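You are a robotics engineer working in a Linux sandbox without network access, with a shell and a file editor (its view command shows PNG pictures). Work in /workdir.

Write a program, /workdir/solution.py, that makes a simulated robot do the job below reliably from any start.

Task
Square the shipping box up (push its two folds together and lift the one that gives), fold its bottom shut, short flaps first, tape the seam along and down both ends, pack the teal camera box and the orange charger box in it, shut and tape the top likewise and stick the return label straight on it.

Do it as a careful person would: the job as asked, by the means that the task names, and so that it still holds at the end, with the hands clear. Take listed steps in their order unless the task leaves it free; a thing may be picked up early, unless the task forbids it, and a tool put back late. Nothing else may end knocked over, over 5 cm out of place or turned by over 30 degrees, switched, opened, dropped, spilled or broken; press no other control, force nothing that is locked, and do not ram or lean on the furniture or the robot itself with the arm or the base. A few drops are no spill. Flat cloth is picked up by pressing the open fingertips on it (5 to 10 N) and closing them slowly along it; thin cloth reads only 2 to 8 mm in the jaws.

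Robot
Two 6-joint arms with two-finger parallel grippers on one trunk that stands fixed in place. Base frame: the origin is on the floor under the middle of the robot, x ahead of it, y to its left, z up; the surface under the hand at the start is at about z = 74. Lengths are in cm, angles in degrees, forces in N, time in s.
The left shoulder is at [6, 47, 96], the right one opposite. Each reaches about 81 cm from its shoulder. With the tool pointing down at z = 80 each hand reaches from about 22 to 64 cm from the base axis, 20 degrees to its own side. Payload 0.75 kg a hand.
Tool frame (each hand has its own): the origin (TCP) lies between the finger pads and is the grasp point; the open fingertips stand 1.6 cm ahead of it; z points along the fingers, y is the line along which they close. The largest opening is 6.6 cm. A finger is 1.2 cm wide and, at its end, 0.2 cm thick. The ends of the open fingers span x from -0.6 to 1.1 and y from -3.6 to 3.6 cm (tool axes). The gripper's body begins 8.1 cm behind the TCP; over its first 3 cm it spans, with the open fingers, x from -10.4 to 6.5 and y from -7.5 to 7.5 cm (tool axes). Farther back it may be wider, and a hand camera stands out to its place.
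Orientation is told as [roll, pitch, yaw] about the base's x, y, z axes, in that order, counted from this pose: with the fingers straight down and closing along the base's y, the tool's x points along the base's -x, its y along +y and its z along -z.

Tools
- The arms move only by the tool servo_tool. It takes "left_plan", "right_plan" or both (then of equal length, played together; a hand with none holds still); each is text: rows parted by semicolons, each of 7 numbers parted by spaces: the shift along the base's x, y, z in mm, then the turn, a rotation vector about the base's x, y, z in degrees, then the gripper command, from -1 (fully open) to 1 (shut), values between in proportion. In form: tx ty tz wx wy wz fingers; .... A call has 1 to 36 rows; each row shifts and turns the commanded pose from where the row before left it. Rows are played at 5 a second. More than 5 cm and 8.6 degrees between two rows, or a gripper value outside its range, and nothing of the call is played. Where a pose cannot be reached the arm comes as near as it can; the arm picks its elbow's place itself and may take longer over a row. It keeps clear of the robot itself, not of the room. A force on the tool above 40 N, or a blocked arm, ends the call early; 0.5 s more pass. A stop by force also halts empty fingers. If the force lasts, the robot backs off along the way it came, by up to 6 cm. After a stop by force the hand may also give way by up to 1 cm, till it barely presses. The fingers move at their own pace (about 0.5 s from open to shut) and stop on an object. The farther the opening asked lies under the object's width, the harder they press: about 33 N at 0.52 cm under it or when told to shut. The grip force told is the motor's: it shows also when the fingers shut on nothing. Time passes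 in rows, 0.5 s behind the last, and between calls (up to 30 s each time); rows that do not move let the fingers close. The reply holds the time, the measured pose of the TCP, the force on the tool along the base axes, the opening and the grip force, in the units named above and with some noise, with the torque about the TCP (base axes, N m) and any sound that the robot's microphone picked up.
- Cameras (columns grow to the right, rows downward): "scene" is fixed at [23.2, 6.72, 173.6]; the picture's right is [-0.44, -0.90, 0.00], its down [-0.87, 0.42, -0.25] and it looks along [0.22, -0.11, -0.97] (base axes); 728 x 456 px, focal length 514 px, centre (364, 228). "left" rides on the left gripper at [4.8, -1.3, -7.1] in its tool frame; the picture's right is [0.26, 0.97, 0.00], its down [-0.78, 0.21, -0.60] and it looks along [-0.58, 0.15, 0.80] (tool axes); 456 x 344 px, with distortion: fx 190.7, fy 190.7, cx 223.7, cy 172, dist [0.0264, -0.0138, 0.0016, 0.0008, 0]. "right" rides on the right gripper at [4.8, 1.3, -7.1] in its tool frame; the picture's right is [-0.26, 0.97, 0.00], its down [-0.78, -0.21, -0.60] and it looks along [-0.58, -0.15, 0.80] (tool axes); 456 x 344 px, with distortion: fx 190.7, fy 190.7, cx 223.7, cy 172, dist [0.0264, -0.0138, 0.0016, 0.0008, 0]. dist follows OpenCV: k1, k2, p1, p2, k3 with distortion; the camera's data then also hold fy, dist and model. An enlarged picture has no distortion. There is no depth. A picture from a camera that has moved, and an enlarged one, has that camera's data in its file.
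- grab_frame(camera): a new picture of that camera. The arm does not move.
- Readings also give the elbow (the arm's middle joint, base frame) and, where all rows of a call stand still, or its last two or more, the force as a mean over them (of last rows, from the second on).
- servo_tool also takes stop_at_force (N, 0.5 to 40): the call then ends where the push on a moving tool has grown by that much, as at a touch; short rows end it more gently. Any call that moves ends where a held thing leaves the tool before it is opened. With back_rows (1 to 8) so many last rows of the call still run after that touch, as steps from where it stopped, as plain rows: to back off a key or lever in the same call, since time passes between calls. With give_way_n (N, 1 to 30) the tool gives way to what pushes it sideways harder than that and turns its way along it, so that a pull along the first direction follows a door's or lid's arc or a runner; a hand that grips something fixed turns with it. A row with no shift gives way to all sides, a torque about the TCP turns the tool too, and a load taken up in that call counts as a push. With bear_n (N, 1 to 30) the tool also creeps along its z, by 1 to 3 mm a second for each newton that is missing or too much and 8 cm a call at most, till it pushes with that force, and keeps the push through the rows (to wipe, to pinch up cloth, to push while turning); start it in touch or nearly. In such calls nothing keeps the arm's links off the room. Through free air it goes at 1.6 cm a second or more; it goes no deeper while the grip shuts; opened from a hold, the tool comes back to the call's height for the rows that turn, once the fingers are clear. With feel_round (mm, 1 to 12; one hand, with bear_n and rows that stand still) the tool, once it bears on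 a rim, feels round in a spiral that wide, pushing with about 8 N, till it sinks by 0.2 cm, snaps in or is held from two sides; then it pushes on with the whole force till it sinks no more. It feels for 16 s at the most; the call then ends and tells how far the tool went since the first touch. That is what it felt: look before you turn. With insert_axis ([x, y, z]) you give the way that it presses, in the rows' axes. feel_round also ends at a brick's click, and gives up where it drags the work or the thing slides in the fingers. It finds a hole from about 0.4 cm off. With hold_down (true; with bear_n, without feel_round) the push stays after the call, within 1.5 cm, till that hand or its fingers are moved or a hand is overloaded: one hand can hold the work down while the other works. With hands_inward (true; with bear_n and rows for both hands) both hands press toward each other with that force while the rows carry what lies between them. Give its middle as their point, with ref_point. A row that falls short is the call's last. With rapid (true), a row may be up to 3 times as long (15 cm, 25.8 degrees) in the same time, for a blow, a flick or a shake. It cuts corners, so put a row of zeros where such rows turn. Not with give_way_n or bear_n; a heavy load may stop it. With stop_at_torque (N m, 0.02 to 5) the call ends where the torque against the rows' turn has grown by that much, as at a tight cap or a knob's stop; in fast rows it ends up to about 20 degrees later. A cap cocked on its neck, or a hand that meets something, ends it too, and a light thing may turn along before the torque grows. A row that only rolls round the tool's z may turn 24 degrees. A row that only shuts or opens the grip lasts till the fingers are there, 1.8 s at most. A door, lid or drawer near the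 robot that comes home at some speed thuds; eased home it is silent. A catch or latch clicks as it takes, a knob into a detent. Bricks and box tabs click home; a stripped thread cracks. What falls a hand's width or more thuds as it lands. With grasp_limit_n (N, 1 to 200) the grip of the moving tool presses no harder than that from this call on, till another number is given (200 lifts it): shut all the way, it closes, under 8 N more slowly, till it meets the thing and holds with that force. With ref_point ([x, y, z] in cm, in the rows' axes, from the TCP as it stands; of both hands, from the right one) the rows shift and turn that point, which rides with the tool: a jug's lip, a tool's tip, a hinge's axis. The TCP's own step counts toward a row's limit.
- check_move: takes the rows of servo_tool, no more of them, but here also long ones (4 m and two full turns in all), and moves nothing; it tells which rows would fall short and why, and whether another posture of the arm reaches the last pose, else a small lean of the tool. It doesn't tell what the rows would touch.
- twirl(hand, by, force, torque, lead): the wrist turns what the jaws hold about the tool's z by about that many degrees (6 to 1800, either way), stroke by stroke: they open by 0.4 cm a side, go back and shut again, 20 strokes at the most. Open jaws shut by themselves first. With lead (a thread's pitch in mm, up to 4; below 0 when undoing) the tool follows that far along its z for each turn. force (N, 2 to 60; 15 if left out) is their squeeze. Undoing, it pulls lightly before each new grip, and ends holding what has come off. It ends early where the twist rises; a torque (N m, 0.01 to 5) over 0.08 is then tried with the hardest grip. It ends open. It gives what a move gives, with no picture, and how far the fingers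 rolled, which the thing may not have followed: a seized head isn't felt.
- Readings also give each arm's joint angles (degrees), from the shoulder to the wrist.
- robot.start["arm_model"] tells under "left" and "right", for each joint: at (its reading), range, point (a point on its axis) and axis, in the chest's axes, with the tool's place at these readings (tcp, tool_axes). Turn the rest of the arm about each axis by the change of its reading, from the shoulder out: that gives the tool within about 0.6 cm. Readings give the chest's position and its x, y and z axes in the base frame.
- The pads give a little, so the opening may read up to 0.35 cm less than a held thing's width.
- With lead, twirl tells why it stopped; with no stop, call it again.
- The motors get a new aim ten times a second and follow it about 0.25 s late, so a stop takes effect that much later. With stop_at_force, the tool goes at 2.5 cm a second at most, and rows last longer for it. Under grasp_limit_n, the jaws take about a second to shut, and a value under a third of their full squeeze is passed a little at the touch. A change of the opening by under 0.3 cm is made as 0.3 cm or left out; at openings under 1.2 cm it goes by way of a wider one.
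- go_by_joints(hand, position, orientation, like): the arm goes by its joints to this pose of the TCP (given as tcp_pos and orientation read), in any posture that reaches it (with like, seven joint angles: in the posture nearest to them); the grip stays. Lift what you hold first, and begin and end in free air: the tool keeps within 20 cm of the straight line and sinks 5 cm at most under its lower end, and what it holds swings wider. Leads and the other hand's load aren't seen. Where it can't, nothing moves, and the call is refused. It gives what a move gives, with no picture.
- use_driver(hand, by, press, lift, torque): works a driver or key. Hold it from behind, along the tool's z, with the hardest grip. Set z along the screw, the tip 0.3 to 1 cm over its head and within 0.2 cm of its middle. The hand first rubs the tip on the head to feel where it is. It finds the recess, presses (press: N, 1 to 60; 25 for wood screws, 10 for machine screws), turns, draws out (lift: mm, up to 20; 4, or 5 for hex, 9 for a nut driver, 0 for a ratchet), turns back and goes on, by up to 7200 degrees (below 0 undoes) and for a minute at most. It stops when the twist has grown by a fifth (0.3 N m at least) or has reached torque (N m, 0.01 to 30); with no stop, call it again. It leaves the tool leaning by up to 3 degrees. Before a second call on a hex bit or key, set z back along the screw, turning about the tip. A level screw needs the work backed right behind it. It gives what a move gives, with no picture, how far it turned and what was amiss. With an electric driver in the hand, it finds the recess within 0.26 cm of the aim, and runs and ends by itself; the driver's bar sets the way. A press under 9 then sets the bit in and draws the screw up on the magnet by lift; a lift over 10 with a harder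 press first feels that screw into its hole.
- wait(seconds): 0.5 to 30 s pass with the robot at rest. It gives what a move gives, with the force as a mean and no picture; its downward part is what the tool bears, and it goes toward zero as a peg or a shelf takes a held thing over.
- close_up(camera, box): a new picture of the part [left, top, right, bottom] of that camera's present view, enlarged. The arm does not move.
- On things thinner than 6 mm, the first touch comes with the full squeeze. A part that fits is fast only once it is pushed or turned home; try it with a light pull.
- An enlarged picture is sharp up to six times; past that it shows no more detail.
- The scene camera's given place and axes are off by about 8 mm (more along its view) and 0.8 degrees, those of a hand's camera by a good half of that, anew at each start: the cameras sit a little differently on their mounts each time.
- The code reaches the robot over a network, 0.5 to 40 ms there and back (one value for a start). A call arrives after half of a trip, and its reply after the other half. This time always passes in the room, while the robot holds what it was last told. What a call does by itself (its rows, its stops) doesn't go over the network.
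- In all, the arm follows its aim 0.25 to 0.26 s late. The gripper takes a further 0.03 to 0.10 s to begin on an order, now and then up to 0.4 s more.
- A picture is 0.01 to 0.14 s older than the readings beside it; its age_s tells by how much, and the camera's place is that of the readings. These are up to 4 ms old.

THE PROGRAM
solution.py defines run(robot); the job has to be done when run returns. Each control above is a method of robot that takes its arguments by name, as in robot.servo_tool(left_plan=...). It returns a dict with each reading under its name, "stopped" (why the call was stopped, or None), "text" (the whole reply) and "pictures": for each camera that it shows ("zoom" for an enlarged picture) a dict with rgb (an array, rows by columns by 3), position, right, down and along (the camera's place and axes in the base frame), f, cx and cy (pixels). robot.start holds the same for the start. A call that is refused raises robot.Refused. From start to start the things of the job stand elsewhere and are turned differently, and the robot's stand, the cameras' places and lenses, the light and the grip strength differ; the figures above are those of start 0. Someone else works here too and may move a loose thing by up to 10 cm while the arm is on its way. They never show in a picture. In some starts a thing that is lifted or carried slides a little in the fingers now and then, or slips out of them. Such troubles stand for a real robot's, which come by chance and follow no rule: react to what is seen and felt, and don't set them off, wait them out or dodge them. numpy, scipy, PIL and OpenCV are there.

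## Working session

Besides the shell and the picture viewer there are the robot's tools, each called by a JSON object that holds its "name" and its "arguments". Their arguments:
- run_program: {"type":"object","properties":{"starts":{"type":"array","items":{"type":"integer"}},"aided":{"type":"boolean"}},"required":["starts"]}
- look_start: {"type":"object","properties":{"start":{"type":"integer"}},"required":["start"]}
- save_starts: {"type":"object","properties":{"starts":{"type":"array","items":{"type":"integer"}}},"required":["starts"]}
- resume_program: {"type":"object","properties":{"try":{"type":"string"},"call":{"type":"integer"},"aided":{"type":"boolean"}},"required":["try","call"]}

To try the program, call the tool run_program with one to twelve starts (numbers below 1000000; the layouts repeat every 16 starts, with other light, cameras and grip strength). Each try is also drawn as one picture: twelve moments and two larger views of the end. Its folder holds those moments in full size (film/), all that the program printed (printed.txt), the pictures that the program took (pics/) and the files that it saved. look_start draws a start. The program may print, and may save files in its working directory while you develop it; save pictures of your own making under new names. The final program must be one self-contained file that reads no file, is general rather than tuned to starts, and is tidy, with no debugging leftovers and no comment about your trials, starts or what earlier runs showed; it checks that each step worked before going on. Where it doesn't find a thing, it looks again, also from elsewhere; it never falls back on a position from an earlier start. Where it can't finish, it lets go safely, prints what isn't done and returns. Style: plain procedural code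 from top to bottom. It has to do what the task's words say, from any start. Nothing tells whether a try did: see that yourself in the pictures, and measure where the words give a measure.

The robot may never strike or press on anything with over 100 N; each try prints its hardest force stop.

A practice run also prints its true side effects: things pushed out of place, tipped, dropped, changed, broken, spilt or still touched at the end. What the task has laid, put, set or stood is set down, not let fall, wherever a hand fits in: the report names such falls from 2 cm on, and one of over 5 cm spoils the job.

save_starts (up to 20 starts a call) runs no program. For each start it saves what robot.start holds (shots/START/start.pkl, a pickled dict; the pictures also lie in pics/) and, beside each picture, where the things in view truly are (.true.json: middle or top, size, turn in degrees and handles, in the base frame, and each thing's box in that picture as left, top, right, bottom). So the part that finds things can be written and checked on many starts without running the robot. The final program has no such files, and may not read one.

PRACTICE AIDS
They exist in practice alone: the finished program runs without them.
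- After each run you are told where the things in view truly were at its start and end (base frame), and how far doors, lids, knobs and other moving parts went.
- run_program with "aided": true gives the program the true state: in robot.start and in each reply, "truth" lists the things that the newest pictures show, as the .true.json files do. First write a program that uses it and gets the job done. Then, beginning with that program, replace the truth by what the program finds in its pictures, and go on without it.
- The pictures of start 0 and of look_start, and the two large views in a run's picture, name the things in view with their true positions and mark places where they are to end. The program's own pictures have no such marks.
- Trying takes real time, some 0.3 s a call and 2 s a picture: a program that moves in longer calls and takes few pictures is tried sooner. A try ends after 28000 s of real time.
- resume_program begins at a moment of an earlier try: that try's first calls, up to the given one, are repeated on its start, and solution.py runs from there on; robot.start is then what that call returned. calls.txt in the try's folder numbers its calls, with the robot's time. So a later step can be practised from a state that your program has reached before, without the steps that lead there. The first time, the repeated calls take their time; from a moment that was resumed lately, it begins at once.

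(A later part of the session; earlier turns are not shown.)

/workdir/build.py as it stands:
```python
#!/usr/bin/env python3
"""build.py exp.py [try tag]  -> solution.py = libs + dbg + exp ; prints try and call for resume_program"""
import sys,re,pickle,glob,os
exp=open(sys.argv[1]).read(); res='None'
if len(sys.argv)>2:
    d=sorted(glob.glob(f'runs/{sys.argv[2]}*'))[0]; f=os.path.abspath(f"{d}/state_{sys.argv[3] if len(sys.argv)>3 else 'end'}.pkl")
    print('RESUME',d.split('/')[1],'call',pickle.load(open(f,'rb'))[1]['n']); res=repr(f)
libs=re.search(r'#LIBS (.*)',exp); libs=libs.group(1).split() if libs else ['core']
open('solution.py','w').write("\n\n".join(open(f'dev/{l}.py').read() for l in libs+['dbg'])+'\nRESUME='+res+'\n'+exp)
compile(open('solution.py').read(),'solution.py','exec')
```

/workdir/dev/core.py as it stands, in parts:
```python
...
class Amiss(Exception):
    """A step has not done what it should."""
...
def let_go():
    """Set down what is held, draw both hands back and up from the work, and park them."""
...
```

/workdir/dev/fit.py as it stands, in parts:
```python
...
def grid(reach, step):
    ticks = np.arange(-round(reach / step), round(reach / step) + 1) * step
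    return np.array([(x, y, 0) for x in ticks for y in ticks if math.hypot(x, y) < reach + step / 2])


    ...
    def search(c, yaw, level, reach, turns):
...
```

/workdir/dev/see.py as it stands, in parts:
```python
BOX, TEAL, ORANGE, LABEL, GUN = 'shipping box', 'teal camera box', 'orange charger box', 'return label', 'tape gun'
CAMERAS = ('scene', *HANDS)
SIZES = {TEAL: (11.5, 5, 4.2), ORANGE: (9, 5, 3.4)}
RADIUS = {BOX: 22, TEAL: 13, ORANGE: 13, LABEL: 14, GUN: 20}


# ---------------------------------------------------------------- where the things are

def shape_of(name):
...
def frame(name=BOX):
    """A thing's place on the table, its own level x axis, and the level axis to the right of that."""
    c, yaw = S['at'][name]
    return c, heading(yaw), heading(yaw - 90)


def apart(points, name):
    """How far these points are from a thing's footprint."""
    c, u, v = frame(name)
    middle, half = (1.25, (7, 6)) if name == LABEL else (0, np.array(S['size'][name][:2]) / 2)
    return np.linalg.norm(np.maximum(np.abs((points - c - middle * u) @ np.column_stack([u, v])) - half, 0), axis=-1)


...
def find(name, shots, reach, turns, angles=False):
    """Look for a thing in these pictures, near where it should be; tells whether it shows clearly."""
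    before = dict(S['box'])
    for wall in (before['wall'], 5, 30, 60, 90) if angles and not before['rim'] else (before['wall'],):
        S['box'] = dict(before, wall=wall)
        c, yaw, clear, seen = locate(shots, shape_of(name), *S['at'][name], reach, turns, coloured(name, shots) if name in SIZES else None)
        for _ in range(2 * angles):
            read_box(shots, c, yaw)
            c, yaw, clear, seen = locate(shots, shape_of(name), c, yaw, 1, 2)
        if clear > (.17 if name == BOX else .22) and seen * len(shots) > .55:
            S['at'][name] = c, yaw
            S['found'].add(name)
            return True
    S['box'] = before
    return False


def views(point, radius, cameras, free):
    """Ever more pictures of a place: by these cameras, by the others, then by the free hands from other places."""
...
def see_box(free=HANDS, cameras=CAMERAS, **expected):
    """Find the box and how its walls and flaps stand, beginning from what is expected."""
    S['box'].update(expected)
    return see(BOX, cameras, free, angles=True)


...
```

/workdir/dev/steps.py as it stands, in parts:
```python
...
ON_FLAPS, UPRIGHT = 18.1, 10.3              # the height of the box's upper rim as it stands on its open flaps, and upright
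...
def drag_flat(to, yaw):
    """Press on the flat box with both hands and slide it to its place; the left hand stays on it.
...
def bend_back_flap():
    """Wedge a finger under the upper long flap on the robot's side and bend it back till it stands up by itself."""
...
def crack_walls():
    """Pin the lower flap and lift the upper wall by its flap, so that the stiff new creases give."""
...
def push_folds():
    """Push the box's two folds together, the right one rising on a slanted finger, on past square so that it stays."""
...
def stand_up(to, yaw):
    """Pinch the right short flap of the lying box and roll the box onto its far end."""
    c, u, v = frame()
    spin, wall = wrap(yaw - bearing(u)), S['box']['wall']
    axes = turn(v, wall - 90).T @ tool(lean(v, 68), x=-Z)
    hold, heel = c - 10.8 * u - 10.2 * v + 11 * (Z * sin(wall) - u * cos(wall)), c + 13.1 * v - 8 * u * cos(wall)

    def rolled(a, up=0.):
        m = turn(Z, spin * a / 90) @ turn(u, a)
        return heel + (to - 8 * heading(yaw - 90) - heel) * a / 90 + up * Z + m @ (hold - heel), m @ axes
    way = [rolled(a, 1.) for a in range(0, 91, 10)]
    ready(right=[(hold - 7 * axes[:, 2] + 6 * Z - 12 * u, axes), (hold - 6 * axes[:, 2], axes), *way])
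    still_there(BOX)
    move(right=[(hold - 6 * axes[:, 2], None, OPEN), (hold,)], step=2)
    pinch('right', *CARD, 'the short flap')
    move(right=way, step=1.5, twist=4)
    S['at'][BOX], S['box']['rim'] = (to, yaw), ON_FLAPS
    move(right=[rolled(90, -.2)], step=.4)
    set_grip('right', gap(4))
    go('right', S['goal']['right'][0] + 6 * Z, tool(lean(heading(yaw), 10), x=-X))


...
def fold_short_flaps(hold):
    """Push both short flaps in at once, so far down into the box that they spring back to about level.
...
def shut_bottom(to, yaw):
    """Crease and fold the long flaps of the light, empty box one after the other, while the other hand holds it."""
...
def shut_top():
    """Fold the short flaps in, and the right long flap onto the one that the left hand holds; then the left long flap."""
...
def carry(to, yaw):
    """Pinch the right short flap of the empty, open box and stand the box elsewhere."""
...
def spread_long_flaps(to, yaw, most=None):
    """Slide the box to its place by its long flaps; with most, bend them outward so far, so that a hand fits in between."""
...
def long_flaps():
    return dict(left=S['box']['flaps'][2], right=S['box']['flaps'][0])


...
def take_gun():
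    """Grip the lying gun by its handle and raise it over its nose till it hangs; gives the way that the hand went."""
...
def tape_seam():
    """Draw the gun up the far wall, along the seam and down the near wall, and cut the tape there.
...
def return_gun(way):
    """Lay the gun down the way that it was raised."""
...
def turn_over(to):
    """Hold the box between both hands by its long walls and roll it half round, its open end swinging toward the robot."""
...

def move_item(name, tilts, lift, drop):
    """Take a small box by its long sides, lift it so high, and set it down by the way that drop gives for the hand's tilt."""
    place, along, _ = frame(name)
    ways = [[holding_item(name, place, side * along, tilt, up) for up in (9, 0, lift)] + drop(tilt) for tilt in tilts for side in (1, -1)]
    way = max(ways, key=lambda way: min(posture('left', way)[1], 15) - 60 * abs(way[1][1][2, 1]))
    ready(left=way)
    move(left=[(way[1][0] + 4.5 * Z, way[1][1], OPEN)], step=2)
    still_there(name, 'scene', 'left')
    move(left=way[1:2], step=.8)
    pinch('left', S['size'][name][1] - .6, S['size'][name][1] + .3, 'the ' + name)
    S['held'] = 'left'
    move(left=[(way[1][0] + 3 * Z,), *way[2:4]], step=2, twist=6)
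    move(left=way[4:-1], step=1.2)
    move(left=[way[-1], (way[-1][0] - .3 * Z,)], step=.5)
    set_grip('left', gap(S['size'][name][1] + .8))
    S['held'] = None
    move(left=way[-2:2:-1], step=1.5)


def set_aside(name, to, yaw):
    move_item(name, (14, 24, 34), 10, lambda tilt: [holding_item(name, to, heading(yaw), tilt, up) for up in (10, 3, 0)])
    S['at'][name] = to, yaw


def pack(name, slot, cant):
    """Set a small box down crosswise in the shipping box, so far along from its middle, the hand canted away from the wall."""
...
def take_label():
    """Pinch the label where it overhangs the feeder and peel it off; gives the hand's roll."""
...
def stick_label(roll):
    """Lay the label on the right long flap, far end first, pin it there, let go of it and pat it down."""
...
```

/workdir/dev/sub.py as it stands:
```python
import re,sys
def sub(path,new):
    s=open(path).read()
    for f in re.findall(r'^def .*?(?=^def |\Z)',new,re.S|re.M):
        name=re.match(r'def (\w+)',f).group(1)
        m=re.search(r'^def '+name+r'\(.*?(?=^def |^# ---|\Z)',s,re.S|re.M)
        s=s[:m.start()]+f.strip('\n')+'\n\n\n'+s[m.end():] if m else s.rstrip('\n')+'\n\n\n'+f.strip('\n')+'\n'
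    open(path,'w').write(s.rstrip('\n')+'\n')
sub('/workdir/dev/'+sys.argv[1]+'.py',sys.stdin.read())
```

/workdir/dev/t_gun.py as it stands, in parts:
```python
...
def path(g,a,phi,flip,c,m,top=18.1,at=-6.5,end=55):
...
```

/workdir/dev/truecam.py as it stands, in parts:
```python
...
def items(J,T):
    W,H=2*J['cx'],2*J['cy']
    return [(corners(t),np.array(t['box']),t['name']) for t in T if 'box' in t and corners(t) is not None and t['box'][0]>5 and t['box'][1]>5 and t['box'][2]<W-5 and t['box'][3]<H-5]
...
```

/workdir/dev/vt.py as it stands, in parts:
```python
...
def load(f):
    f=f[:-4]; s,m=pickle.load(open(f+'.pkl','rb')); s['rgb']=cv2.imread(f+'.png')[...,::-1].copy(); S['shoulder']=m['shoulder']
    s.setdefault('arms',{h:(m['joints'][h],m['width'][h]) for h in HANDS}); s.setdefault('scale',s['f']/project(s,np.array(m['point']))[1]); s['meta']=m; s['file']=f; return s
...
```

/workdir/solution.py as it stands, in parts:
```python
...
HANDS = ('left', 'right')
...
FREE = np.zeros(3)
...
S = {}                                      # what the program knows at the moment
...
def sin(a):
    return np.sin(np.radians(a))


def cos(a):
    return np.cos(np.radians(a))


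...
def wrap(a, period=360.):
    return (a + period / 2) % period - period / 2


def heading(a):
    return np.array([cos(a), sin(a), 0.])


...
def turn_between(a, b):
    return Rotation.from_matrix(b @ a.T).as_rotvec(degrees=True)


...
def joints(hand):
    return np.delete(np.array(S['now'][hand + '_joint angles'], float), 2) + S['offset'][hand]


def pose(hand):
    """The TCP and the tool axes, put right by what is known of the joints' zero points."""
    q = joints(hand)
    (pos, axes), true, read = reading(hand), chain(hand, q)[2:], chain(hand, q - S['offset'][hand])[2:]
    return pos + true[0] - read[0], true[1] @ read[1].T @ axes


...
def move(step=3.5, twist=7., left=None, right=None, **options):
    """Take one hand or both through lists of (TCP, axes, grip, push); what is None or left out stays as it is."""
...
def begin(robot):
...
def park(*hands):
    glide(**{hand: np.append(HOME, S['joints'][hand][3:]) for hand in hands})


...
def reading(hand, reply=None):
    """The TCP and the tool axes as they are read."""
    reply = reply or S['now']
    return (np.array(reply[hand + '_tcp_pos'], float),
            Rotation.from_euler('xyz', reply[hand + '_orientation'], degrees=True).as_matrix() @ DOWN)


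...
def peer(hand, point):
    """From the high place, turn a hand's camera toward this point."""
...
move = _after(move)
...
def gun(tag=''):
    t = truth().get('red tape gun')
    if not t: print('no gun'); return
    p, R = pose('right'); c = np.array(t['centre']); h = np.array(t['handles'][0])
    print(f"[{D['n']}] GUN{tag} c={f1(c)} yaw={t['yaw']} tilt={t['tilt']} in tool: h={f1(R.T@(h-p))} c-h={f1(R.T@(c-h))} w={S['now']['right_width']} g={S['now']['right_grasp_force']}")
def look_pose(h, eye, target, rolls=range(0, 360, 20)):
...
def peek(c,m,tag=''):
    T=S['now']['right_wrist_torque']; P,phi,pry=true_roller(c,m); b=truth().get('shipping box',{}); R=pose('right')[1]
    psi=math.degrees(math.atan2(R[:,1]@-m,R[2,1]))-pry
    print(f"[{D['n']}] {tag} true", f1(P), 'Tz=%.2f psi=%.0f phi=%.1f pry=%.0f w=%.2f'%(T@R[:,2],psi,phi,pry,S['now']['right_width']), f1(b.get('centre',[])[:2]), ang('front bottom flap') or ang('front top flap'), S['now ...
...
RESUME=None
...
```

```bash
cd /workdir; sed -i 's/turn(v, wall - 90).T @/turn(v, 90 - wall) @/' dev/steps.py
python3 dev/sub.py see <<'E'
def apart(points, name):
    """How far these points are from a thing's footprint."""
    c, u, v = frame(name)
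    middle, half = FOOTPRINTS.get(name) or (0, np.array(S['size'][name][:2]) / 2)
    return np.linalg.norm(np.maximum(np.abs((points - c) @ np.column_stack([u, v]) - middle) - half, 0), axis=-1)


def still_there(name, *cameras):
    """Make sure that a thing has not been moved while the arms were on their way."""
    c, yaw = S['at'][name]
    shots = list(filter(None, [look(camera, middle_of(name), RADIUS[name]) for camera in cameras or ('scene',)]))
    if shots:
        here, _, clear, seen = locate(shots, shape_of(name), c, yaw, 1.5, 4)
        if clear > ENOUGH[name] and np.linalg.norm(here - c) < (1.3 if name == BOX else .7) or seen * len(shots) < .4:
            return
        if name in SIZES or find(name, shots, 11.5, 25) and np.linalg.norm(S['at'][name][0] - c) > 1.3:
            raise Amiss('the %s has been moved' % name)
        S['at'][name] = c, yaw


def see(name, cameras=('scene',), free=(), reach=11.5, turns=25, angles=False):
    """Find a thing anew; those of the cameras that ride on free hands are first turned toward it."""
    point = middle_of(name)
    for hand in free:
        if hand in cameras:
            peer(hand, point)
    if not any(find(name, shots, reach, turns, angles) for shots in views(point, RADIUS[name], cameras, free)):
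        raise Amiss('the %s is not to be seen' % name)
    return frame(name)
E
python3 - <<'E'
p='/workdir/dev/see.py'; s=open(p).read()
s=s.replace('''GUN: 20}
''','''GUN: 20}
ENOUGH = {BOX: .17, TEAL: .22, ORANGE: .22, LABEL: .22, GUN: .2}      # how clearly a thing's edges have to show
FOOTPRINTS = {LABEL: ((1.25, 0), (7, 6)), GUN: ((3.7, -1.1), (5, 5))}   # middle and half size, in the thing's axes
''')
s=s.replace("clear > (.17 if name == BOX else .22) and","clear > ENOUGH[name] and")
s=s.replace('''def apart(''','''def middle_of(name):
    c, u, _ = frame(name)
    if name != BOX:
        return c + 4 * Z
    return c + .8 * S['box']['rim'] * Z if S['box']['rim'] else c + 8 * (Z * sin(S['box']['wall']) - u * cos(S['box']['wall']))


def apart(''')
open(p,'w').write(s)
E
cat > dev/job.py <<'E'
# ---------------------------------------------------------------- the job

def room_for(wish, yaws, clear, borne, wrists=()):
    """The box's place and heading, near those wished for, at which there is room for a piece of work.

    Given in the box's axes are points that have to stay clear, to lie on the table, and to be reached by the left wrist."""
    places = np.append(wish, S['table']) + grid(14, .5)

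    def costs(yaw):
        at = lambda points: places[:, None] + np.reshape(points, (-1, 3)) @ [heading(yaw), heading(yaw - 90), Z]
        x, y, z = np.moveaxis(at(clear) - S['table'] * Z, -1, 0)
        lacks = (x + 1.5 - S['foot'](y) - .7 * z, (2 - apart(at(clear), LABEL)) * (z < 9), (1.5 - apart(at(clear), GUN)) * (z < 7),
                 (21 - x) * (z < 10), S['near'] + 1 - at(borne)[..., 0], np.linalg.norm(at(wrists) - S['shoulder']['left'], axis=-1) - 57)
        return np.linalg.norm(places[:, :2] - wish, axis=1) + .3 * abs(yaw - yaws[0]) + 6 * sum(lack.max(1, initial=0) for lack in lacks)
    yaw = min(yaws, key=lambda yaw: costs(yaw).min())
    return places[costs(yaw).argmin()], yaw


def rectangle(length, width, z):
    return [(i * length / 2, j * width / 2, z) for i, j in ((1, 1), (1, 0), (1, -1), (0, -1), (-1, -1), (-1, 0), (-1, 1), (0, 1))]


def standing_room(wish, yaw, clear=(), wrists=()):
    return room_for(wish, (yaw,), rectangle(22.4, 16.4, 0) + list(clear), rectangle(22.4, 8, 0), wrists)


def expect(good, trouble):
    if not good:
        raise Amiss(trouble)


def off_by(name, to, yaw):
    """How far a thing is from this pose, with 3 degrees counting as a centimetre."""
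    return max(np.linalg.norm((S['at'][name][0] - to)[:2]), abs(wrap(S['at'][name][1] - yaw, 180)) / 3)


def see_item(name):
    return see(name, ('scene', 'left'), ('left',), turns=90)


def make_room():
    """Set the small boxes aside where they are in the way of the work."""
    for name in sorted(SIZES, key=lambda name: -S['at'][name][0][1]):
        c, u, v = see_item(name)
        length, width, _ = S['size'][name]
        if c[1] - abs(u[1]) * length / 2 - abs(v[1]) * width / 2 < 22:
            places = np.array([(x, y, S['table']) for x in np.arange(max(S['near'] + 5, 30), 52) for y in np.arange(28, 40)])
            spots = places[:, None] + rectangle(width, length, 0)
            room = np.minimum.reduce([apart(spots, TEAL if name == ORANGE else ORANGE).min(1) - 3, apart(spots, LABEL).min(1) - 5,
                                      S['far left'] - places[:, 1] - 7])
            to = places[np.argmin(np.linalg.norm(places[:, :2] - [36, 28], axis=1) + .3 * np.linalg.norm(places - c, axis=1)
                                  - 8 * np.minimum(room, 0))]
            set_aside(name, to, 90)
            see_item(name)
            expect(off_by(name, to, 90) < 4, 'the %s is not where it was to be set' % name)
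    see_box()


def loosen_creases():
    """Slide the flat box to where both hands can work on it, and break in its creases."""
    to, yaw = room_for((43.5, -3), (96, 90, 102, 108),
                       clear=[(11, 13.1, 0), (11, 6, 0), (11, 0, 0), (-27, 13.1, 0), (-30.5, 0, 0), (20.5, 6.5, 7), (25, 2, 3), (-16, -23, 5)],
                       borne=[(-16, -14.3, 0)], wrists=[(7, -5.4, 21), (12.9, 0, 17.7)])
    for _ in range(3):
        pinned = drag_flat(to, yaw)
        if pinned:
            see_box(free=())
            if off_by(BOX, to, yaw) < 2.5:
                break
        let_go()
        see_box()
    else:
        raise Amiss('the flat box does not slide to its place')
    if long_flaps()['left'] > -55:
        bend_back_flap()
    crack_walls()
    see_box()


def square_up():
    if S['box']['wall'] < 75:
        push_folds()
        see_box()
    expect(75 <= S['box']['wall'] <= 108, 'the box is not square')


def stand_box():
    if not S['box']['rim']:
        stand_up(*standing_room((39, -6), 90))
        see_box()
    to, yaw = standing_room((42, -7), 160)
    if off_by(BOX, to, yaw) > 3:
        carry(to, yaw)
        see_box()
    expect(off_by(BOX, to, yaw) < 4, 'the box does not stand in its place')


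def fold_bottom_short_flaps():
    if min(S['box']['flaps'][1::2]) < 86:
        fold_short_flaps(False)
        see_box()
    expect(min(S['box']['flaps'][1::2]) >= 86, 'a short flap has sprung up')


def taping_place():
    rim = S['box']['rim']
    return standing_room((42, -11) if rim > UPRIGHT else (44, -11.5), 174, clear=[(-24, 0, rim + 6), (21, 0, 0)])


def tape():
    """With the left hand on the shut flaps, fetch the gun, tape the seam and put the gun back."""
    see_box(free=('right',))
    expect(min(long_flaps().values()) >= 81, 'the long flaps are not shut')
    see(GUN, ('scene', 'right'), ('right',))
    way = take_gun()
    try:
        tape_seam()
    finally:
        return_gun(way)
    move(left=[(None, None, None, FREE), (S['goal']['left'][0] + 4 * Z + 4 * frame()[2],)])
    see_box()
    expect(min(long_flaps().values()) >= 84, 'the tape does not hold the flaps')


def seal_bottom():
    shut_bottom(*taping_place())
    tape()


def turn_upright():
    if S['box']['rim'] > UPRIGHT:
        turn_over(standing_room((38, -8), S['at'][BOX][1], clear=[(-8, 19, 5), (13, 0, 0)])[0])
        see_box()


def open_top():
    spread_long_flaps(*standing_room((S['near'] + 13, 1), 180, clear=[(15, 0, 0)], wrists=[(-1.1, 3.8, 24)]), -62)
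    see_box()
    expect(max(long_flaps().values()) < -12, 'the long flaps stand in the way')


def pack_item(name, slot, cant):
    if not inside(name):
        see_item(name)
        pack(name, slot, cant)
        see_box()
        see(name, CAMERAS, (), 4, 20)
    expect(inside(name), 'the %s is not in the box' % name)


def inside(name):
    c, u, v = frame()
    return abs((S['at'][name][0] - c) @ u) < 10 and abs((S['at'][name][0] - c) @ v) < 6


def pack_teal():
    pack_item(TEAL, 4.8, 13)


def pack_orange():
    pack_item(ORANGE, -1.1, 0)


def seal_top():
    to, yaw = taping_place()
    if off_by(BOX, to, yaw) > 1.5:
        spread_long_flaps(to, yaw)
        see_box()
    shut_top()
    tape()


def put_label():
    see(LABEL, ('scene', 'left'), ('left',))
    stick_label(take_label())
    park(*HANDS)


JOB = ((survey, 'find the things'), (make_room, 'make room'), (loosen_creases, 'loosen the creases'), (square_up, 'square the box up'),
       (stand_box, 'stand it on end'), (fold_bottom_short_flaps, 'fold the short bottom flaps'), (seal_bottom, 'shut and tape the bottom'),
       (turn_upright, 'turn the box over'), (open_top, 'open the top'), (pack_teal, 'pack the teal camera box'),
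       (pack_orange, 'pack the orange charger box'), (seal_top, 'shut and tape the top'), (put_label, 'stick the label on'))


def attempt(step):
    """Try a step a few times, letting go and looking at the box anew after each trouble; tells whether it worked."""
    for tries in range(4):
        try:
            if tries:
                let_go()
                if step is not survey:
                    see_box()
            step()
            return True
        except (Amiss, S['robot'].Refused) as trouble:
            print('Trouble:', trouble)
    return False


def run(robot):
    begin(robot)
    for k, (step, _) in enumerate(JOB):
        if not attempt(step):
            print('Not done:', '; '.join(what for _, what in JOB[k:]))
            break
    attempt(let_go)
E
cat > dev/dbg.py <<'E'
# ---- development helpers
import json, pickle, os, builtins, time, sys, re, traceback
np.set_printoptions(precision=2, suppress=True, linewidth=200)
D = {'n': 0}
_m = re.search(r'start(\d+)', os.getcwd()); START = int(_m.group(1)) if _m else 0
def print(*a, **k):
    with open('log.txt', 'a') as f: builtins.print(*a, file=f, **k)
def f1(v, n=1): return ' '.join(f'{x:.{n}f}' for x in v)
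def where():
    skip = ('call', 'move', 'go', 'shift', 'set_grip', 'g', '<lambda>', '<listcomp>', '<genexpr>', 'where', 'attempt', 'run', 'exp', 'job', '<module>', 'glide')
    fr = [f for f in traceback.extract_stack() if f.filename == where.__code__.co_filename and f.name not in skip]
    return '/'.join(f.name for f in fr[1:4] or fr) + (':%d' % fr[min(len(fr)-1, 1)].lineno if fr else '')
_call = call
def call(name, **kw):
    try: r = _call(name, **kw)
    except S['robot'].Refused as e:
        D['n'] += 1; print(f"[{D['n']}] REFUSED", name, str(e)[:100], where()); raise
    D['n'] += 1
    if 'truth' in r: D['truth'] = {t['name']: t for t in r['truth']}; D.setdefault('all', {}).update(D['truth'])
    if 'left_tcp_pos' in r:
        with open('data.jsonl', 'a') as f:
            f.write(json.dumps({'n': D['n'], 'name': name, 'by': where(), 'kw': {k: v for k, v in kw.items() if 'plan' not in k}, 'push': {h: np.array(S['push'][h]).tolist() for h in HANDS},
                                'pose': {h: pose(h)[0].tolist() for h in HANDS},
                                'goal': {h: [np.array(S['goal'][h][0]).tolist(), S['goal'][h][1].tolist()] for h in HANDS}, 'r': {k: v for k, v in r.items() if k not in ('pictures',)}})+'\n')
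        for l in r['text'].split('\n'):
            if l and not l.startswith(('left_', 'right_', 'left joints', 'right joints', 'chest', 'clock', 'stops so', 'heard: rip')): print(f"[{D['n']}] >>", l[:150], '@', where())
    if name == 'grab_frame': cv2.imwrite(f"p{D['n']:04d}_{kw['camera'][0]}.png", r['pictures'][kw['camera']]['rgb'][..., ::-1])
    return r
_look = look
def look(camera, point, radius):
    shot = _look(camera, point, radius)
    if shot:
        nm = f"p{D['n']:04d}_z{camera[0]}"; cv2.imwrite(nm+'.png', shot['rgb'][..., ::-1]); D['shots'] = D.get('shots', [])[-5:]+[nm]
        pickle.dump(({k: v for k, v in shot.items() if k != 'rgb'}, dict(truth=D.get('truth'), all=D.get('all'), tag=where(), point=point, S={k: S.get(k) for k in ('shoulder', 'offset', 'at', 'box', 'size', 'table', 'found', 'foot')})), open(nm+'.pkl', 'wb'))
        shot['name'] = nm
    return shot
def true_box():
    T = D.get('truth') or {}; s = ''
    if BOX in T:
        t = T[BOX]; s += f"c={f1(t['centre'])} yaw={t['yaw']:.0f} tilt={t['tilt']}"
    ab = {'left': 'L', 'right': 'R', 'front': 'F', 'back': 'K', 'wall': 'w', 'top': 't', 'bottom': 'b', 'flap': ''}
    return s+' '+' '.join(sorted((''.join(ab[w] for w in n.split()[2:])[::-1]+f"={t['now']:.0f}") for n, t in T.items() if 'now' in t and abs(t['now']) >= .5))
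def true_of(name):
    if name == BOX: return true_box()
    t = (D.get('truth') or {}).get({GUN: 'red tape gun'}.get(name, name))
    return t and f"{f1(t['centre'])} yaw={t['yaw']} tilt={t['tilt']}"
_locate = locate
def locate(*a, **k):
    r = D['located'] = _locate(*a, **k); return r
_find = find
def find(name, shots, *a, **k):
    ok = _find(name, shots, *a, **k); c, yaw, clear, seen = D['located']
    b = S['box']
    print(f"[{D['n']}] {'saw' if ok else 'MISS'} {name.split()[0]} {''.join(s['camera'][0] for s in shots)} {f1(c[:2])} {yaw:.0f} q={clear:.2f}/{seen:.2f}", f"w{b['wall']:.0f} f{f1(b['flaps'], 0)}" if name == BOX else '', '| T', true_of(name))
    return ok
_still = still_there
def still_there(name, *cameras):
    c = S['at'][name][0]; D['located'] = None
    try: _still(name, *cameras)
    finally:
        if D['located']:
            h, _, clear, seen = D['located']
            if clear < ENOUGH[name]+.03 or np.linalg.norm(h-c) > .5: print(f"[{D['n']}] still {name.split()[0]} d={f1((h-c)[:2])} q={clear:.2f}/{seen:.2f}")
def show(hands=HANDS, tag=''):
    r = S['now']
    for h in ([hands] if isinstance(hands, str) else hands):
        p, R = pose(h); c, Rc = S['goal'][h]
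        print(f"[{D['n']}]{tag} {h[0].upper()} p={f1(p)} e={f1(p-c)} eR={f1(turn_between(Rc, R), 0)} F={f1(r[h+'_contact_force'], 0)} w={r[h+'_width']}")
def snap(cam='scene'): return call('grab_frame', camera=cam)['pictures'][cam]
def tr(tag=''): print(f"[{D['n']}] T{tag}", true_box())
def mark(tag='end', quiet=False):
    pickle.dump(({k: v for k, v in S.items() if k not in ('robot', 'cameras', 'now')} | {'now': {k: v for k, v in S['now'].items() if k not in ('pictures', 'truth')}}, D), open(f'state_{tag}.pkl', 'wb'))
    if not quiet: print('MARK', tag, D['n'], 't=%.0f' % S['now']['clock'])
def marked(name):
    f = globals()[name]
    def g(*a, **k):
        D['count'] = D.get('count', {}); D['count'][name] = D['count'].get(name, 0)+1
        mark(f"{name}{D['count'][name]}", True); return f(*a, **k)
    globals()[name] = g
for _n in ('drag_flat bend_back_flap crack_walls push_folds stand_up carry fold_short_flaps shut_bottom shut_top push_long_flap hold_seam take_gun tape_seam return_gun '
           'turn_over spread_long_flaps pack set_aside take_label stick_label tape').split(): marked(_n)
_room = room_for
def room_for(*a, **k):
    r = _room(*a, **k); print('  room', f1(r[0][:2]), round(r[1])); return r
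def init(robot):
    if RESUME:
        s, d = pickle.load(open(RESUME, 'rb')); S.update(s); D.update(d); S['robot'] = robot; S['cameras'] = pickle.load(open(D['cameras'], 'rb'))
    else:
        begin(robot); D['cameras'] = os.path.abspath('cameras.pkl'); pickle.dump(S['cameras'], open('cameras.pkl', 'wb')); D['truth'] = {t['name']: t for t in robot.start.get('truth', [])}
def job(first='survey', last='put_label', retry=True):
    names = [s.__name__ for s, _ in JOB]
    for step, _ in JOB[names.index(first):names.index(last)+1]:
        mark(step.__name__)
        if not retry: step()
        elif not attempt(step): print('GAVE UP', step.__name__); break
        if step is survey: print('table %.2f near %.1f left %.1f foot %.1f' % (S['table'], S['near'], S['far left'], S['foot'](-10)))
    mark('end')
def run(robot):
    t = time.time()
    try: init(robot); exp(robot)
    except Exception:
        print('\n'.join(l.strip()[:150] for l in traceback.format_exc().split('\n')[-11:] if l.strip() and '^' not in l and '~' not in l)); mark('crash')
    print('real', round(time.time()-t))
    _call('close_up', camera='scene', box=[0, 0, 24, 15])
E
cat > dev/all.py <<'E'
def exp(robot):
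    job()
E
sed -i "s/else \['core'\]/else ['core','vision','fit','see','steps','job']/" build.py
python3 build.py dev/all.py; python3 -m pyflakes solution.py 2>&1 | head
```

```text
python3.13: No module named pyflakes
```

```bash
cd /workdir; cat > dry.py <<'E'
#!/usr/bin/env python3
"""dry.py START... : kinematic dry run of solution.py (no physics)"""
import sys,os,pickle,json,copy,shutil,glob,numpy as np
from scipy.spatial.transform import Rotation as Rot
EDGE={0:(23,47.5,64),1:(32.7,42.6,75),2:(27.8,42,68),3:(27.5,50,68),4:(28,47,68),5:(27.5,52,68),6:(22.5,46,60),7:(27.6,42.5,68),8:(22,36.5,64),9:(22,47.6,56.3),10:(22.3,57,60),11:(27.5,45,68),12:(27,47,68),13:(31,45,70),14:(27,52,66),15:(22,47,60)}
FLATS={0:(41.5,-11.5,-90),1:(53.3,-15.1,-111),2:(46.9,-13.6,-74),3:(41.5,0,-70),4:(43.8,-8.9,-76),5:(45.8,-1.1,-107),6:(46.6,-10,-110),7:(51.6,-14.7,-86),8:(41.5,-21.5,-90),9:(36.7,-11.5,-85),10:(36.7,-3.7,-82),11:(46.4,-8.8,-97),12:(42.8,-7.9,-67),13:(49.8,-10.5,-94),14:(45.2,-8.2,-76),15:(39.2,-9.6,-105)}
GUNS={0:(44.5,-50.5,10),1:(53,-53.4,11),2:(48,-60.4,-7),3:(49.7,-45.2,17),4:(46.2,-54.1,12),5:(48.9,-42.8,-9),6:(43.8,-51.4,-3),7:(49.4,-52.8,5),8:(44.5,-60.5,10),9:(44.9,-47.1,1),10:(43.5,-44,10),11:(48,-52,0),12:(50.7,-53.4,19),13:(52,-52,5),14:(48.1,-48.6,-3),15:(45,-48.9,29)}
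H=('left','right')
G=np.array([[x,y,z] for x in(-10.4,-5,0,6.5) for y in(-2,2) for z in(-8.1,-11.1)]+[[x,y,z] for x in(-2,2) for y in(-7.5,-4,4,7.5) for z in(-8.1,-11.1)]+[[0,0,-15],[0,0,-20],[0,0,-4],[0,0,0]])
def dry(st):
    d=f'/tmp/dry_start{st}'; shutil.rmtree(d,ignore_errors=True); os.makedirs(d)
    start=pickle.load(open(f'/workdir/shots/{st%16}/start.pkl','rb'))
    T=json.load(open(f'/workdir/shots/{st%16}/pics/000_scene.true.json')); T={t['name']:t for t in (T if isinstance(T,list) else T['things'])}
    os.chdir(d); ns={}; exec(compile(open('/workdir/solution.py').read(),'solution.py','exec'),ns); S=ns['S']; ns['RESUME']=None
    W={}
    class R:
        class Refused(Exception): pass
        def __init__(s): s.start=start; s.q=None; s.t=0; s.w={h:6.6 for h in H}
        def setup(s):
            if s.q is None: s.q={h:np.delete(np.array(S['now'][h+'_joint angles'],float),2) for h in H}; s.p={h:copy.deepcopy(S['aim'][h]) for h in H}
            s.at=ns['where']()
        def warn(s,k,m):
            k=(s.at,k); W[k]=min(W.get(k,99),m)
        def pts(s,h):
            P,_,t,m=ns['chain'](h,s.q[h]); return t+G@m.T, np.linspace(P[2],P[3],7), t+np.array([[0,k*(s.w[h]/2+e),z] for k in(1,-1) for e,z in((.2,1.6),(1.5,-3))])@m.T
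        def chk(s,h):
            g,f,tips=s.pts(h); g2,f2,_=s.pts('left' if h=='right' else 'right'); h=h[0].upper()
            if g[:-2,2].min()<74.8: s.warn(h+' table',g[:-2,2].min()-74)
            a=np.vstack([g,f])
            if ((a[:,0]<19.5)&(a[:,2]<83)).any(): s.warn(h+' body',a[a[:,2]<83,0].min())
            dd=np.linalg.norm(a[:,None]-np.vstack([g2,f2])[None],axis=-1).min()
            if dd<3.5: s.warn(h+' other arm',dd)
            if a[:,1].min()<-66 and h=='R': s.warn('R wall',a[:,1].min())
            if 'at' not in S: return
            a=np.vstack([a,tips]); z=a[:,2]-74
            dd=(S['foot'](a[:,1])+.73*z-a[:,0])[z<22]
            if len(dd) and dd.min()<1: s.warn(h+' leaflet',dd.min())
            for n,top in ((ns['LABEL'],7.6),(ns['GUN'],5.6),(ns['TEAL'],4.2),(ns['ORANGE'],3.4)):
                if n==ns['GUN'] and ('gun' in s.at or 'tape' in s.at) or n==ns['LABEL'] and 'take_label' in s.at: continue
                if n in ns['SIZES'] and ('move_item' in s.at or S['at'][n][0][2]>74.3): continue
                dd=np.hypot(ns['apart'](a,n),np.maximum(z-top,0)).min()
                if dd<.8: s.warn(h+' '+n.split()[0 if n in ns['SIZES'] else 1],dd)
        def reply(s,text=''):
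            r={'clock':s.t,'heard':'rip snap','stopped':None,'text':text}
            for h in H:
                _,_,p,m=ns['chain'](h,s.q[h]); F=np.zeros(3)
                r.update({h+'_tcp_pos':p.tolist(),h+'_orientation':Rot.from_matrix(m@ns['DOWN']).as_euler('xyz',degrees=True).tolist(),h+'_contact_force':F.tolist(),h+'_wrist_torque':[0,0,0],h+'_width':s.w[h],h+'_grasp_force':30,h+'_joint angles':np.insert(s.q[h],2,0).tolist()})
            return r
        def servo_tool(s,**k):
            s.setup(); rows={h:np.array([[float(x) for x in r.split()] for r in k[h+'_plan'].split(';')]) for h in H if h+'_plan' in k}
            for i in range(len(list(rows.values())[0])):
                s.t+=.2
                for h,r in rows.items():
                    p,m=s.p[h]; s.p[h]=(p+r[i,:3]/10,Rot.from_rotvec(r[i,3:6],degrees=True).as_matrix()@m); s.w[h]=3.3*(1-r[i,6])
                    q=ns['solve'](h,*s.p[h],s.q[h])
                    if ns['slack'](q)<0: s.warn(h+' LIMIT'+('' if q is None else str(np.argmin(np.minimum(q-ns['LOWEST'],ns['HIGHEST']-q)))),ns['slack'](q))
                    if q is not None:
                        if np.abs(q-s.q[h]).max()>35: s.warn(h+' fast',-np.abs(q-s.q[h]).max())
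                        s.q[h]=q
                    s.chk(h)
            s.t+=.5; return s.reply()
        def go_by_joints(s,hand,position,orientation,like):
            s.setup(); m=Rot.from_euler('xyz',orientation,degrees=True).as_matrix()@ns['DOWN']; s.p[hand]=(np.array(position),m)
            s.q[hand]=ns['solve'](hand,np.array(position),m,np.delete(np.array(like),2)); s.t+=2; return s.reply()
        def wait(s,seconds): s.setup(); s.t+=seconds; return s.reply()
        def close_up(s,camera,box): return {}
    def survey():
        P=lambda x,y,*_:np.array([x,y,74.]); e,l,f=EDGE[st%16]; tt=lambda n,a=0:(P(*T[n]['centre']),T[n]['yaw']+a)
        S.update(table=74.,found=set(),size=dict(ns['SIZES']),box=dict(rim=None,wall=3.2,flaps=(0,0,0,0)),foot=np.poly1d([0,f]),near=e); S['far left']=l
        S['at']={ns['BOX']:(P(*FLATS[st%16]),FLATS[st%16][2]+180),ns['GUN']:(P(*GUNS[st%16]),GUNS[st%16][2]),ns['LABEL']:tt(ns['LABEL'],90),ns['TEAL']:tt(ns['TEAL']),ns['ORANGE']:tt(ns['ORANGE'])}
        ns['park'](*H)
    ns['JOB']=((survey,''),)+ns['JOB'][1:]; ns['survey']=survey
    def views(*a): yield []
    ns['views']=views; ns['find']=lambda *a:True; ns['still_there']=lambda *a:None; ns['mark']=lambda *a:None
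    ns['touch']=lambda h,way=-ns['Z'],reach=4,step=.25:(ns['shift'](h,way*1.2),S['goal'][h][0])[1]
    ns['pinch']=lambda h,*a:ns['set_grip'](h,1.)
    ns['call']=ns['_call']
    exec(os.environ.get('PRE',''),ns)
    r=R(); ns['run'](r)
    L=open('log.txt').read().split('\n'); print('==',st,'t=%d'%r.t,' |'.join(l[6:] for l in L if l.startswith('  room')))
    print(''.join('  '+l[:200]+'\n' for l in L if l and not l.startswith(('  room','table','real'))),end='')
    by={}
    for (at,k),m in W.items(): k=(at.split(':')[0],k); by[k]=min(by.get(k,99),m)
    if by: print('   '+'; '.join(f"{at}: {k} {m:.1f}" for (at,k),m in by.items()))
for a in sys.argv[1:]: dry(int(a))
E
time python3 dry.py 3 0
```

```text
== 3 t=1022  43.5 -3.0 96 | 39.0 -6.0 90 | 42.0 -7.0 160 | 42.0 -11.0 174 | 40.0 -8.0 174 | 40.5 1.0 180 | 44.0 -11.5 174
   park: right fast -56.3; park: R wall -88.5; see_box/see/peer: right LIMIT4 -13.1; see_box/see/peer: R wall -87.6; bend_back_flap: R body 18.4; fold_short_flaps: L other arm 2.2; fold_short_flaps: R other arm 2.2; spread_long_flaps/pinch_long_flaps/ready: R other arm 3.3; spread_long_flaps/pinch_long_flaps: L other arm 2.8; spread_long_flaps/pinch_long_flaps: R other arm 2.9; spread_long_flaps: L other arm 3.2; spread_long_flaps: R other arm 3.2; shut_top/fold_short_flaps: right LIMIT -99.0
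== 0 t=1088  43.5 -4.0 102 | 39.0 -6.0 90 | 42.0 -7.0 160 | 42.0 -11.0 174 | 37.5 -8.5 174 | 36.0 1.0 180 | 44.0 -11.5 174
   park: left fast -41.7; park: right fast -53.8; park: R wall -82.4; see_box/see/peer: R wall -81.4; crack_walls: right LIMIT5 -17.8; see_box/see/peer: right LIMIT5 -18.8; fold_short_flaps: L other arm 2.2; fold_short_flaps: R other arm 2.2; fold_short_flaps: right LIMIT -99.0; turn_over: L label 0.6; spread_long_flaps/pinch_long_flaps/ready: R other arm 3.3; spread_long_flaps/pinch_long_flaps: L other arm 2.8; spread_long_flaps/pinch_long_flaps: R other arm 3.0; spread_long_flaps: L other arm 3.2; spread_long_flaps: R other arm 3.2
real	0m14.530s
user	0m12.785s
sys	0m0.236s
```

```bash
cd /workdir; PRE="
_g=glide
def glide(**t):
    for h,q in t.items():
        if np.abs(q-S['joints'][h]).max()>1 and h=='right': print('glide',where(),f1(S['joints'][h],0),'->',f1(q,0))
    _g(**t)
" python3 dry.py 3 | cut -c1-170 | head -70
```

```text
== 3 t=1022  43.5 -3.0 96 | 39.0 -6.0 90 | 42.0 -7.0 160 | 42.0 -11.0 174 | 40.0 -8.0 174 | 40.5 1.0 180 | 44.0 -11.5 174
  glide park:326 56 37 44 0 99 56 -> 15 -19 102 0 99 56
  glide see_box/see/peer:858 15 -19 102 0 99 56 -> 15 -19 102 29 79 55
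  glide drag_flat/ready/swing:942 15 -19 102 29 79 55 -> 15 -19 102 16 65 -89
  glide drag_flat/ready:942 15 -19 102 16 65 -89 -> 27 36 78 16 65 -89
  glide bend_back_flap/ready/park:961 25 25 94 17 57 -80 -> 15 -19 102 17 57 -80
  glide bend_back_flap/ready/swing:961 15 -19 102 17 57 -80 -> 15 -19 102 -81 35 24
  glide bend_back_flap/ready:961 15 -19 102 -81 35 24 -> 54 -11 146 -81 35 24
  glide see_box/see/peer:858 57 -8 137 -59 26 6 -> 15 -19 102 -59 26 6
  glide see_box/see/peer:858 15 -19 102 -59 26 6 -> 15 -19 102 24 81 -1
  glide push_folds/ready/swing:1019 15 -19 102 24 81 -1 -> 15 -19 102 31 61 -10
  glide push_folds/ready:1019 15 -19 102 31 61 -10 -> 12 21 99 31 61 -10
  glide see_box/see/peer:858 18 16 89 28 71 4 -> 15 -19 102 28 71 4
  glide see_box/see/peer:858 15 -19 102 28 71 4 -> 15 -19 102 28 79 -4
  glide stand_up/ready/swing:1049 15 -19 102 28 79 -4 -> 15 -19 102 28 15 -4
  glide stand_up/ready/swing:1049 15 -19 102 -104 12 146 -> 15 -19 102 -104 55 146
  glide stand_up/ready:1049 15 -19 102 -104 55 146 -> 65 -17 165 -104 55 146
  glide see_box/see/peer:858 37 18 72 8 84 36 -> 15 -19 102 8 84 36
  glide see_box/see/peer:858 15 -19 102 8 84 36 -> 15 -19 102 38 81 26
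  glide carry/ready/swing:1165 15 -19 102 38 81 26 -> 15 -19 102 -19 72 60
  glide carry/ready:1165 15 -19 102 -19 72 60 -> 55 1 96 -19 72 60
  glide see_box/see/peer:858 30 27 59 14 78 -41 -> 15 -19 102 14 78 -41
  glide see_box/see/peer:858 15 -19 102 14 78 -41 -> 15 -19 102 31 77 -48
  glide fold_short_flaps/ready/swing:1087 15 -19 102 31 77 -48 -> 15 -19 102 27 77 43
  glide fold_short_flaps/ready:1087 15 -19 102 27 77 43 -> 27 44 35 27 77 43
  glide see_box/see/peer:858 36 43 28 18 93 56 -> 15 -19 102 18 93 56
  glide see_box/see/peer:858 15 -19 102 18 93 56 -> 15 -19 102 37 77 50
  glide shut_bottom/pinch_long_flaps/ready:1134 15 -19 102 37 77 50 -> 15 -19 102 -28 81 83
  glide shut_bottom/pinch_long_flaps/ready:1134 15 -19 102 -28 81 83 -> 59 13 82 -28 81 83
  glide shut_bottom/push_long_flap/ready:1139 59 21 73 -34 91 60 -> 15 -19 102 -34 91 60
  glide shut_bottom/push_long_flap/ready:1139 15 -19 102 -34 91 60 -> 15 -19 102 -34 15 60
  glide shut_bottom/push_long_flap/ready:1139 15 -19 102 -115 -12 81 -> 15 -19 102 -115 -63 81
  glide shut_bottom/push_long_flap/ready:1139 15 -19 102 -115 -63 81 -> 8 -9 120 -115 -63 81
  glide tape/see_box/see:1556 15 -3 115 -118 -56 85 -> 15 -19 102 -118 -56 85
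  glide tape/see_box/see:1556 15 -19 102 -118 -56 85 -> 15 -19 102 -154 -74 75
  glide tape/see/peer:1558 15 -19 102 -154 -74 75 -> 15 -19 102 -154 -15 75
  glide tape/see/peer:1558 15 -19 102 -6 12 79 -> 15 -19 102 -6 80 79
  glide tape/take_gun/ready:1559 15 -19 102 -6 80 79 -> 15 -19 102 -2 67 -17
  glide tape/take_gun/ready:1559 15 -19 102 -2 67 -17 -> -1 17 103 -2 67 -17
  glide tape/see_box/see:1565 -1 17 103 -2 67 -17 -> 15 -19 102 -2 67 -17
  glide tape/see_box/see:1565 15 -19 102 -2 67 -17 -> 15 -19 102 29 79 -26
  glide turn_over/ready/swing:1347 15 -19 102 29 79 -26 -> 15 -19 102 29 15 -26
  glide turn_over/ready/swing:1347 15 -19 102 -90 -12 -143 -> 15 -19 102 -90 -74 -143
  glide turn_over/ready:1347 15 -19 102 -90 -74 -143 -> 3 18 126 -90 -74 -143
  glide see_box/see/peer:858 6 13 131 -89 -73 37 -> 15 -19 102 -89 -73 37
  glide see_box/see/peer:858 15 -19 102 -89 -73 37 -> 15 -19 102 -152 -75 30
  glide spread_long_flaps/pinch_long_flaps/ready:1181 15 -19 102 -152 -75 30 -> 15 -19 102 -152 -15 30
  glide spread_long_flaps/pinch_long_flaps/ready:1181 15 -19 102 -10 12 57 -> 15 -19 102 -10 69 57
  glide spread_long_flaps/pinch_long_flaps/ready:1181 15 -19 102 -10 69 57 -> 48 14 90 -10 69 57
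  glide see_box/see/peer:858 37 8 110 33 35 17 -> 15 -19 102 33 35 17
  glide see_box/see/peer:858 15 -19 102 33 35 17 -> 15 -19 102 39 81 26
  glide spread_long_flaps/pinch_long_flaps/ready:1181 15 -19 102 39 81 26 -> 15 -19 102 33 35 17
  glide spread_long_flaps/pinch_long_flaps/ready:1181 15 -19 102 33 35 17 -> 37 8 110 33 35 17
  glide see_box/see/peer:858 18 0 120 40 40 1 -> 15 -19 102 40 40 1
  glide see_box/see/peer:858 15 -19 102 40 40 1 -> 15 -19 102 26 80 -2
  glide shut_top/fold_short_flaps/ready:1146 15 -19 102 26 80 -2 -> 15 -19 102 34 67 16
  glide shut_top/fold_short_flaps/ready:1146 15 -19 102 34 67 16 -> 24 48 44 34 67 16
  glide shut_top/push_long_flap/ready:1147 33 56 18 17 101 41 -> 15 -19 102 17 101 41
  glide shut_top/push_long_flap/ready:1147 15 -19 102 17 101 41 -> 15 -19 102 84 73 -146
  glide shut_top/push_long_flap/ready:1147 15 -19 102 84 73 -146 -> -7 16 132 84 73 -146
  glide tape/see_box/see:1556 13 8 118 71 52 -112 -> 15 -19 102 71 52 -112
  glide tape/see_box/see:1556 15 -19 102 71 52 -112 -> 15 -19 102 23 73 -121
  glide tape/see/peer:1558 15 -19 102 23 73 -121 -> 15 -19 102 -14 77 -120
  glide tape/take_gun/ready:1559 15 -19 102 -14 77 -120 -> 15 -19 102 -2 67 -17
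  glide tape/take_gun/ready:1559 15 -19 102 -2 67 -17 -> -1 17 103 -2 67 -17
  glide tape/see_box/see:1565 -1 17 103 -2 67 -17 -> 15 -19 102 -2 67 -17
  glide tape/see_box/see:1565 15 -19 102 -2 67 -17 -> 15 -19 102 25 79 -22
  glide stick_label/ready/swing:1431 15 -19 102 25 79 -22 -> 15 -19 102 36 75 -94
  glide stick_label/ready:1431 15 -19 102 36 75 -94 -> 16 20 84 36 75 -94
  glide park:326 20 7 109 39 64 -99 -> 15 -19 102 39 64 -99
```

```bash
cd /workdir; python3 - <<'E'
s=open('dry.py').read()
s=s.replace("    r=R(); ns['run'](r)","    r=R(); _i=ns['init']; ns['init']=lambda rb:(_i(rb),r.setup()); ns['run'](r)")
s=s.replace("if dd<3.5: s.warn","if dd<2: s.warn")
open('dry.py','w').write(s)
E
(python3 dry.py 0 1 2 3 4 5 6 7 > /tmp/d1.txt & python3 dry.py 8 9 10 11 12 13 14 15 > /tmp/d2.txt; wait); cat /tmp/d1.txt /tmp/d2.txt | cut -c1-900
```

```text
== 0 t=1084  43.5 -4.0 102 | 39.0 -6.0 90 | 42.0 -7.0 160 | 42.0 -11.0 174 | 37.5 -8.5 174 | 36.0 1.0 180 | 44.0 -11.5 174
   crack_walls: right LIMIT5 -17.8; see_box/see/peer: right LIMIT5 -18.8; fold_short_flaps: right LIMIT -99.0; turn_over: L label 0.6
== 1 t=1078  44.5 -3.0 102 | 39.0 -6.0 90 | 46.0 -7.0 160 | 45.5 -11.0 174 | 45.5 -8.0 174 | 45.2 3.0 180 | 45.5 -11.5 174
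   let_go: L body 18.8; crack_walls: right LIMIT5 -18.6; see_box/see/peer: right LIMIT5 -20.1; fold_short_flaps: right LIMIT -99.0; fold_short_flaps: R other arm 1.8; pack_item/pack/move_item: left LIMIT -99.0
== 2 t=1068  40.5 -7.0 102 | 39.0 -6.0 90 | 42.0 -7.0 160 | 42.0 -11.0 174 | 40.5 -11.5 174 | 39.8 -1.5 180 | 44.0 -11.5 174
   set_aside/move_item: L label 0.0; bend_back_flap: R body 17.4; crack_walls: R body 18.3; tape/take_gun/ready: R wall -69.4; tape/take_gun: R wall -69.3; tape/return_gun: R wall -69.1; turn_over: L label 0.0; pack_item/pack/move_item: left LIMIT -99.0; shut_top/fold_short_flaps: right LIMIT -99.0
== 3 t=1018  43.5 -3.0 96 | 39.0 -6.0 90 | 42.0 -7.0 160 | 42.0 -11.0 174 | 40.0 -8.0 174 | 40.5 1.0 180 | 44.0 -11.5 174
   bend_back_flap: R body 18.4; shut_top/fold_short_flaps: right LIMIT -99.0
== 4 t=1035  43.5 -4.0 96 | 39.0 -6.0 90 | 42.0 -7.0 160 | 42.0 -11.0 174 | 40.5 -8.0 174 | 41.0 0.0 180 | 44.0 -11.5 174
   bend_back_flap: R body 18.4; fold_short_flaps: right LIMIT -99.0; pack_item/pack/move_item: left LIMIT -99.0
== 5 t=1034  43.5 -3.0 96 | 39.0 -6.0 90 | 42.0 -7.0 160 | 42.0 -11.0 174 | 40.0 -8.0 174 | 40.5 1.0 180 | 44.0 -11.5 174
   bend_back_flap: R body 18.4; fold_short_flaps: right LIMIT -99.0; shut_top/fold_short_flaps: right LIMIT -99.0
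== 6 t=1073  42.5 -3.0 96 | 39.0 -6.0 90 | 42.0 -7.0 160 | 42.0 -11.0 174 | 38.0 -8.0 174 | 36.0 1.0 180 | 44.0 -11.5 174
   bend_back_flap: R body 17.5; crack_walls: R body 19.1
== 7 t=1069  43.0 -5.0 96 | 39.0 -6.0 90 | 42.0 -7.0 160 | 42.0 -11.0 174 | 40.5 -8.0 174 | 40.6 1.0 180 | 44.0 -11.5 174
   bend_back_flap: R body 17.9; fold_short_flaps: right LIMIT -99.0
== 8 t=1088  42.5 2.0 102 | 38.0 -6.0 90 | 42.0 -7.0 160 | 42.0 -11.0 174 | 36.0 -8.0 174 | 35.0 1.0 180 | 44.0 -11.5 174
   drag_flat: L label 0.0; bend_back_flap: R body 19.3; crack_walls: R table 0.7; crack_walls: L label 0.0; push_folds: L teal 0.0; tape/take_gun/ready: R wall -71.0; tape/take_gun: R wall -71.0; tape/return_gun: R wall -71.1; tape/see_box/see: R wall -67.8; shut_top/fold_short_flaps: right LIMIT -99.0
== 9 t=1033  43.5 -3.0 90 | 39.0 -6.0 90 | 41.5 -7.0 160 | 42.0 -11.0 174 | 37.0 -10.0 174 | 36.0 -0.5 180 | 42.0 -11.5 174
   bend_back_flap: R body 17.1; crack_walls: R body 19.1; push_folds: L label 0.0; fold_short_flaps: right LIMIT -99.0; turn_over: L label 0.0; spread_long_flaps/pinch_long_flaps: R other arm 1.3; spread_long_flaps/pinch_long_flaps: L other arm 1.7; spread_long_flaps: L other arm 1.7; spread_long_flaps: R other arm 1.7; spread_long_flaps: right fast -40.6; shut_top/fold_short_flaps: L body 18.5
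== 10 t=997  42.5 -3.0 96 | 39.0 -6.0 90 | 42.0 -7.0 160 | 42.0 -11.0 174 | 38.0 -8.0 174 | 36.3 1.0 180 | 44.0 -11.5 174
   bend_back_flap: R body 17.5; crack_walls: R body 19.1; turn_over: R gun 0.4; shut_top/fold_short_flaps: right LIMIT -99.0
== 11 t=1056  40.5 -3.0 102 | 39.0 -6.0 90 | 42.0 -7.0 160 | 42.0 -11.0 174 | 40.0 -8.0 174 | 40.0 1.0 180 | 44.0 -11.5 174
   bend_back_flap: R body 17.4; crack_walls: R body 18.4; shut_top/fold_short_flaps: right LIMIT -99.0
== 12 t=1034  43.5 -3.0 96 | 39.0 -6.0 90 | 42.0 -7.0 160 | 42.0 -11.0 174 | 39.5 -8.0 174 | 40.0 1.0 180 | 44.0 -11.5 174
   bend_back_flap: R body 18.4; shut_top/fold_short_flaps: right LIMIT -99.0
== 13 t=1075  43.0 -3.0 102 | 39.0 -6.0 90 | 44.0 -7.0 160 | 43.5 -11.0 174 | 43.5 -8.5 174 | 43.0 1.0 180 | 44.0 -11.5 174
   crack_walls: right LIMIT5 -14.0; see_box/see/peer: right LIMIT5 -14.9; pack_item/pack/move_item: left LIMIT -99.0; shut_top/fold_short_flaps: right LIMIT -99.0
== 14 t=1007  43.5 -3.0 96 | 39.0 -6.0 90 | 42.0 -7.0 160 | 42.0 -11.0 174 | 39.5 -8.0 174 | 40.0 1.0 180 | 44.0 -11.5 174
   set_aside/move_item: L label 0.6; bend_back_flap: R body 18.4; shut_top/fold_short_flaps: right LIMIT -99.0
== 15 t=1046  40.0 -3.0 102 | 39.0 -6.0 90 | 42.0 -7.0 160 | 42.0 -11.0 174 | 38.0 -8.0 174 | 36.0 1.0 180 | 44.0 -11.5 174
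   bend_back_flap: R body 17.1; crack_walls: R body 17.9; fold_short_flaps: right LIMIT -99.0; turn_over: L label 0.0
```

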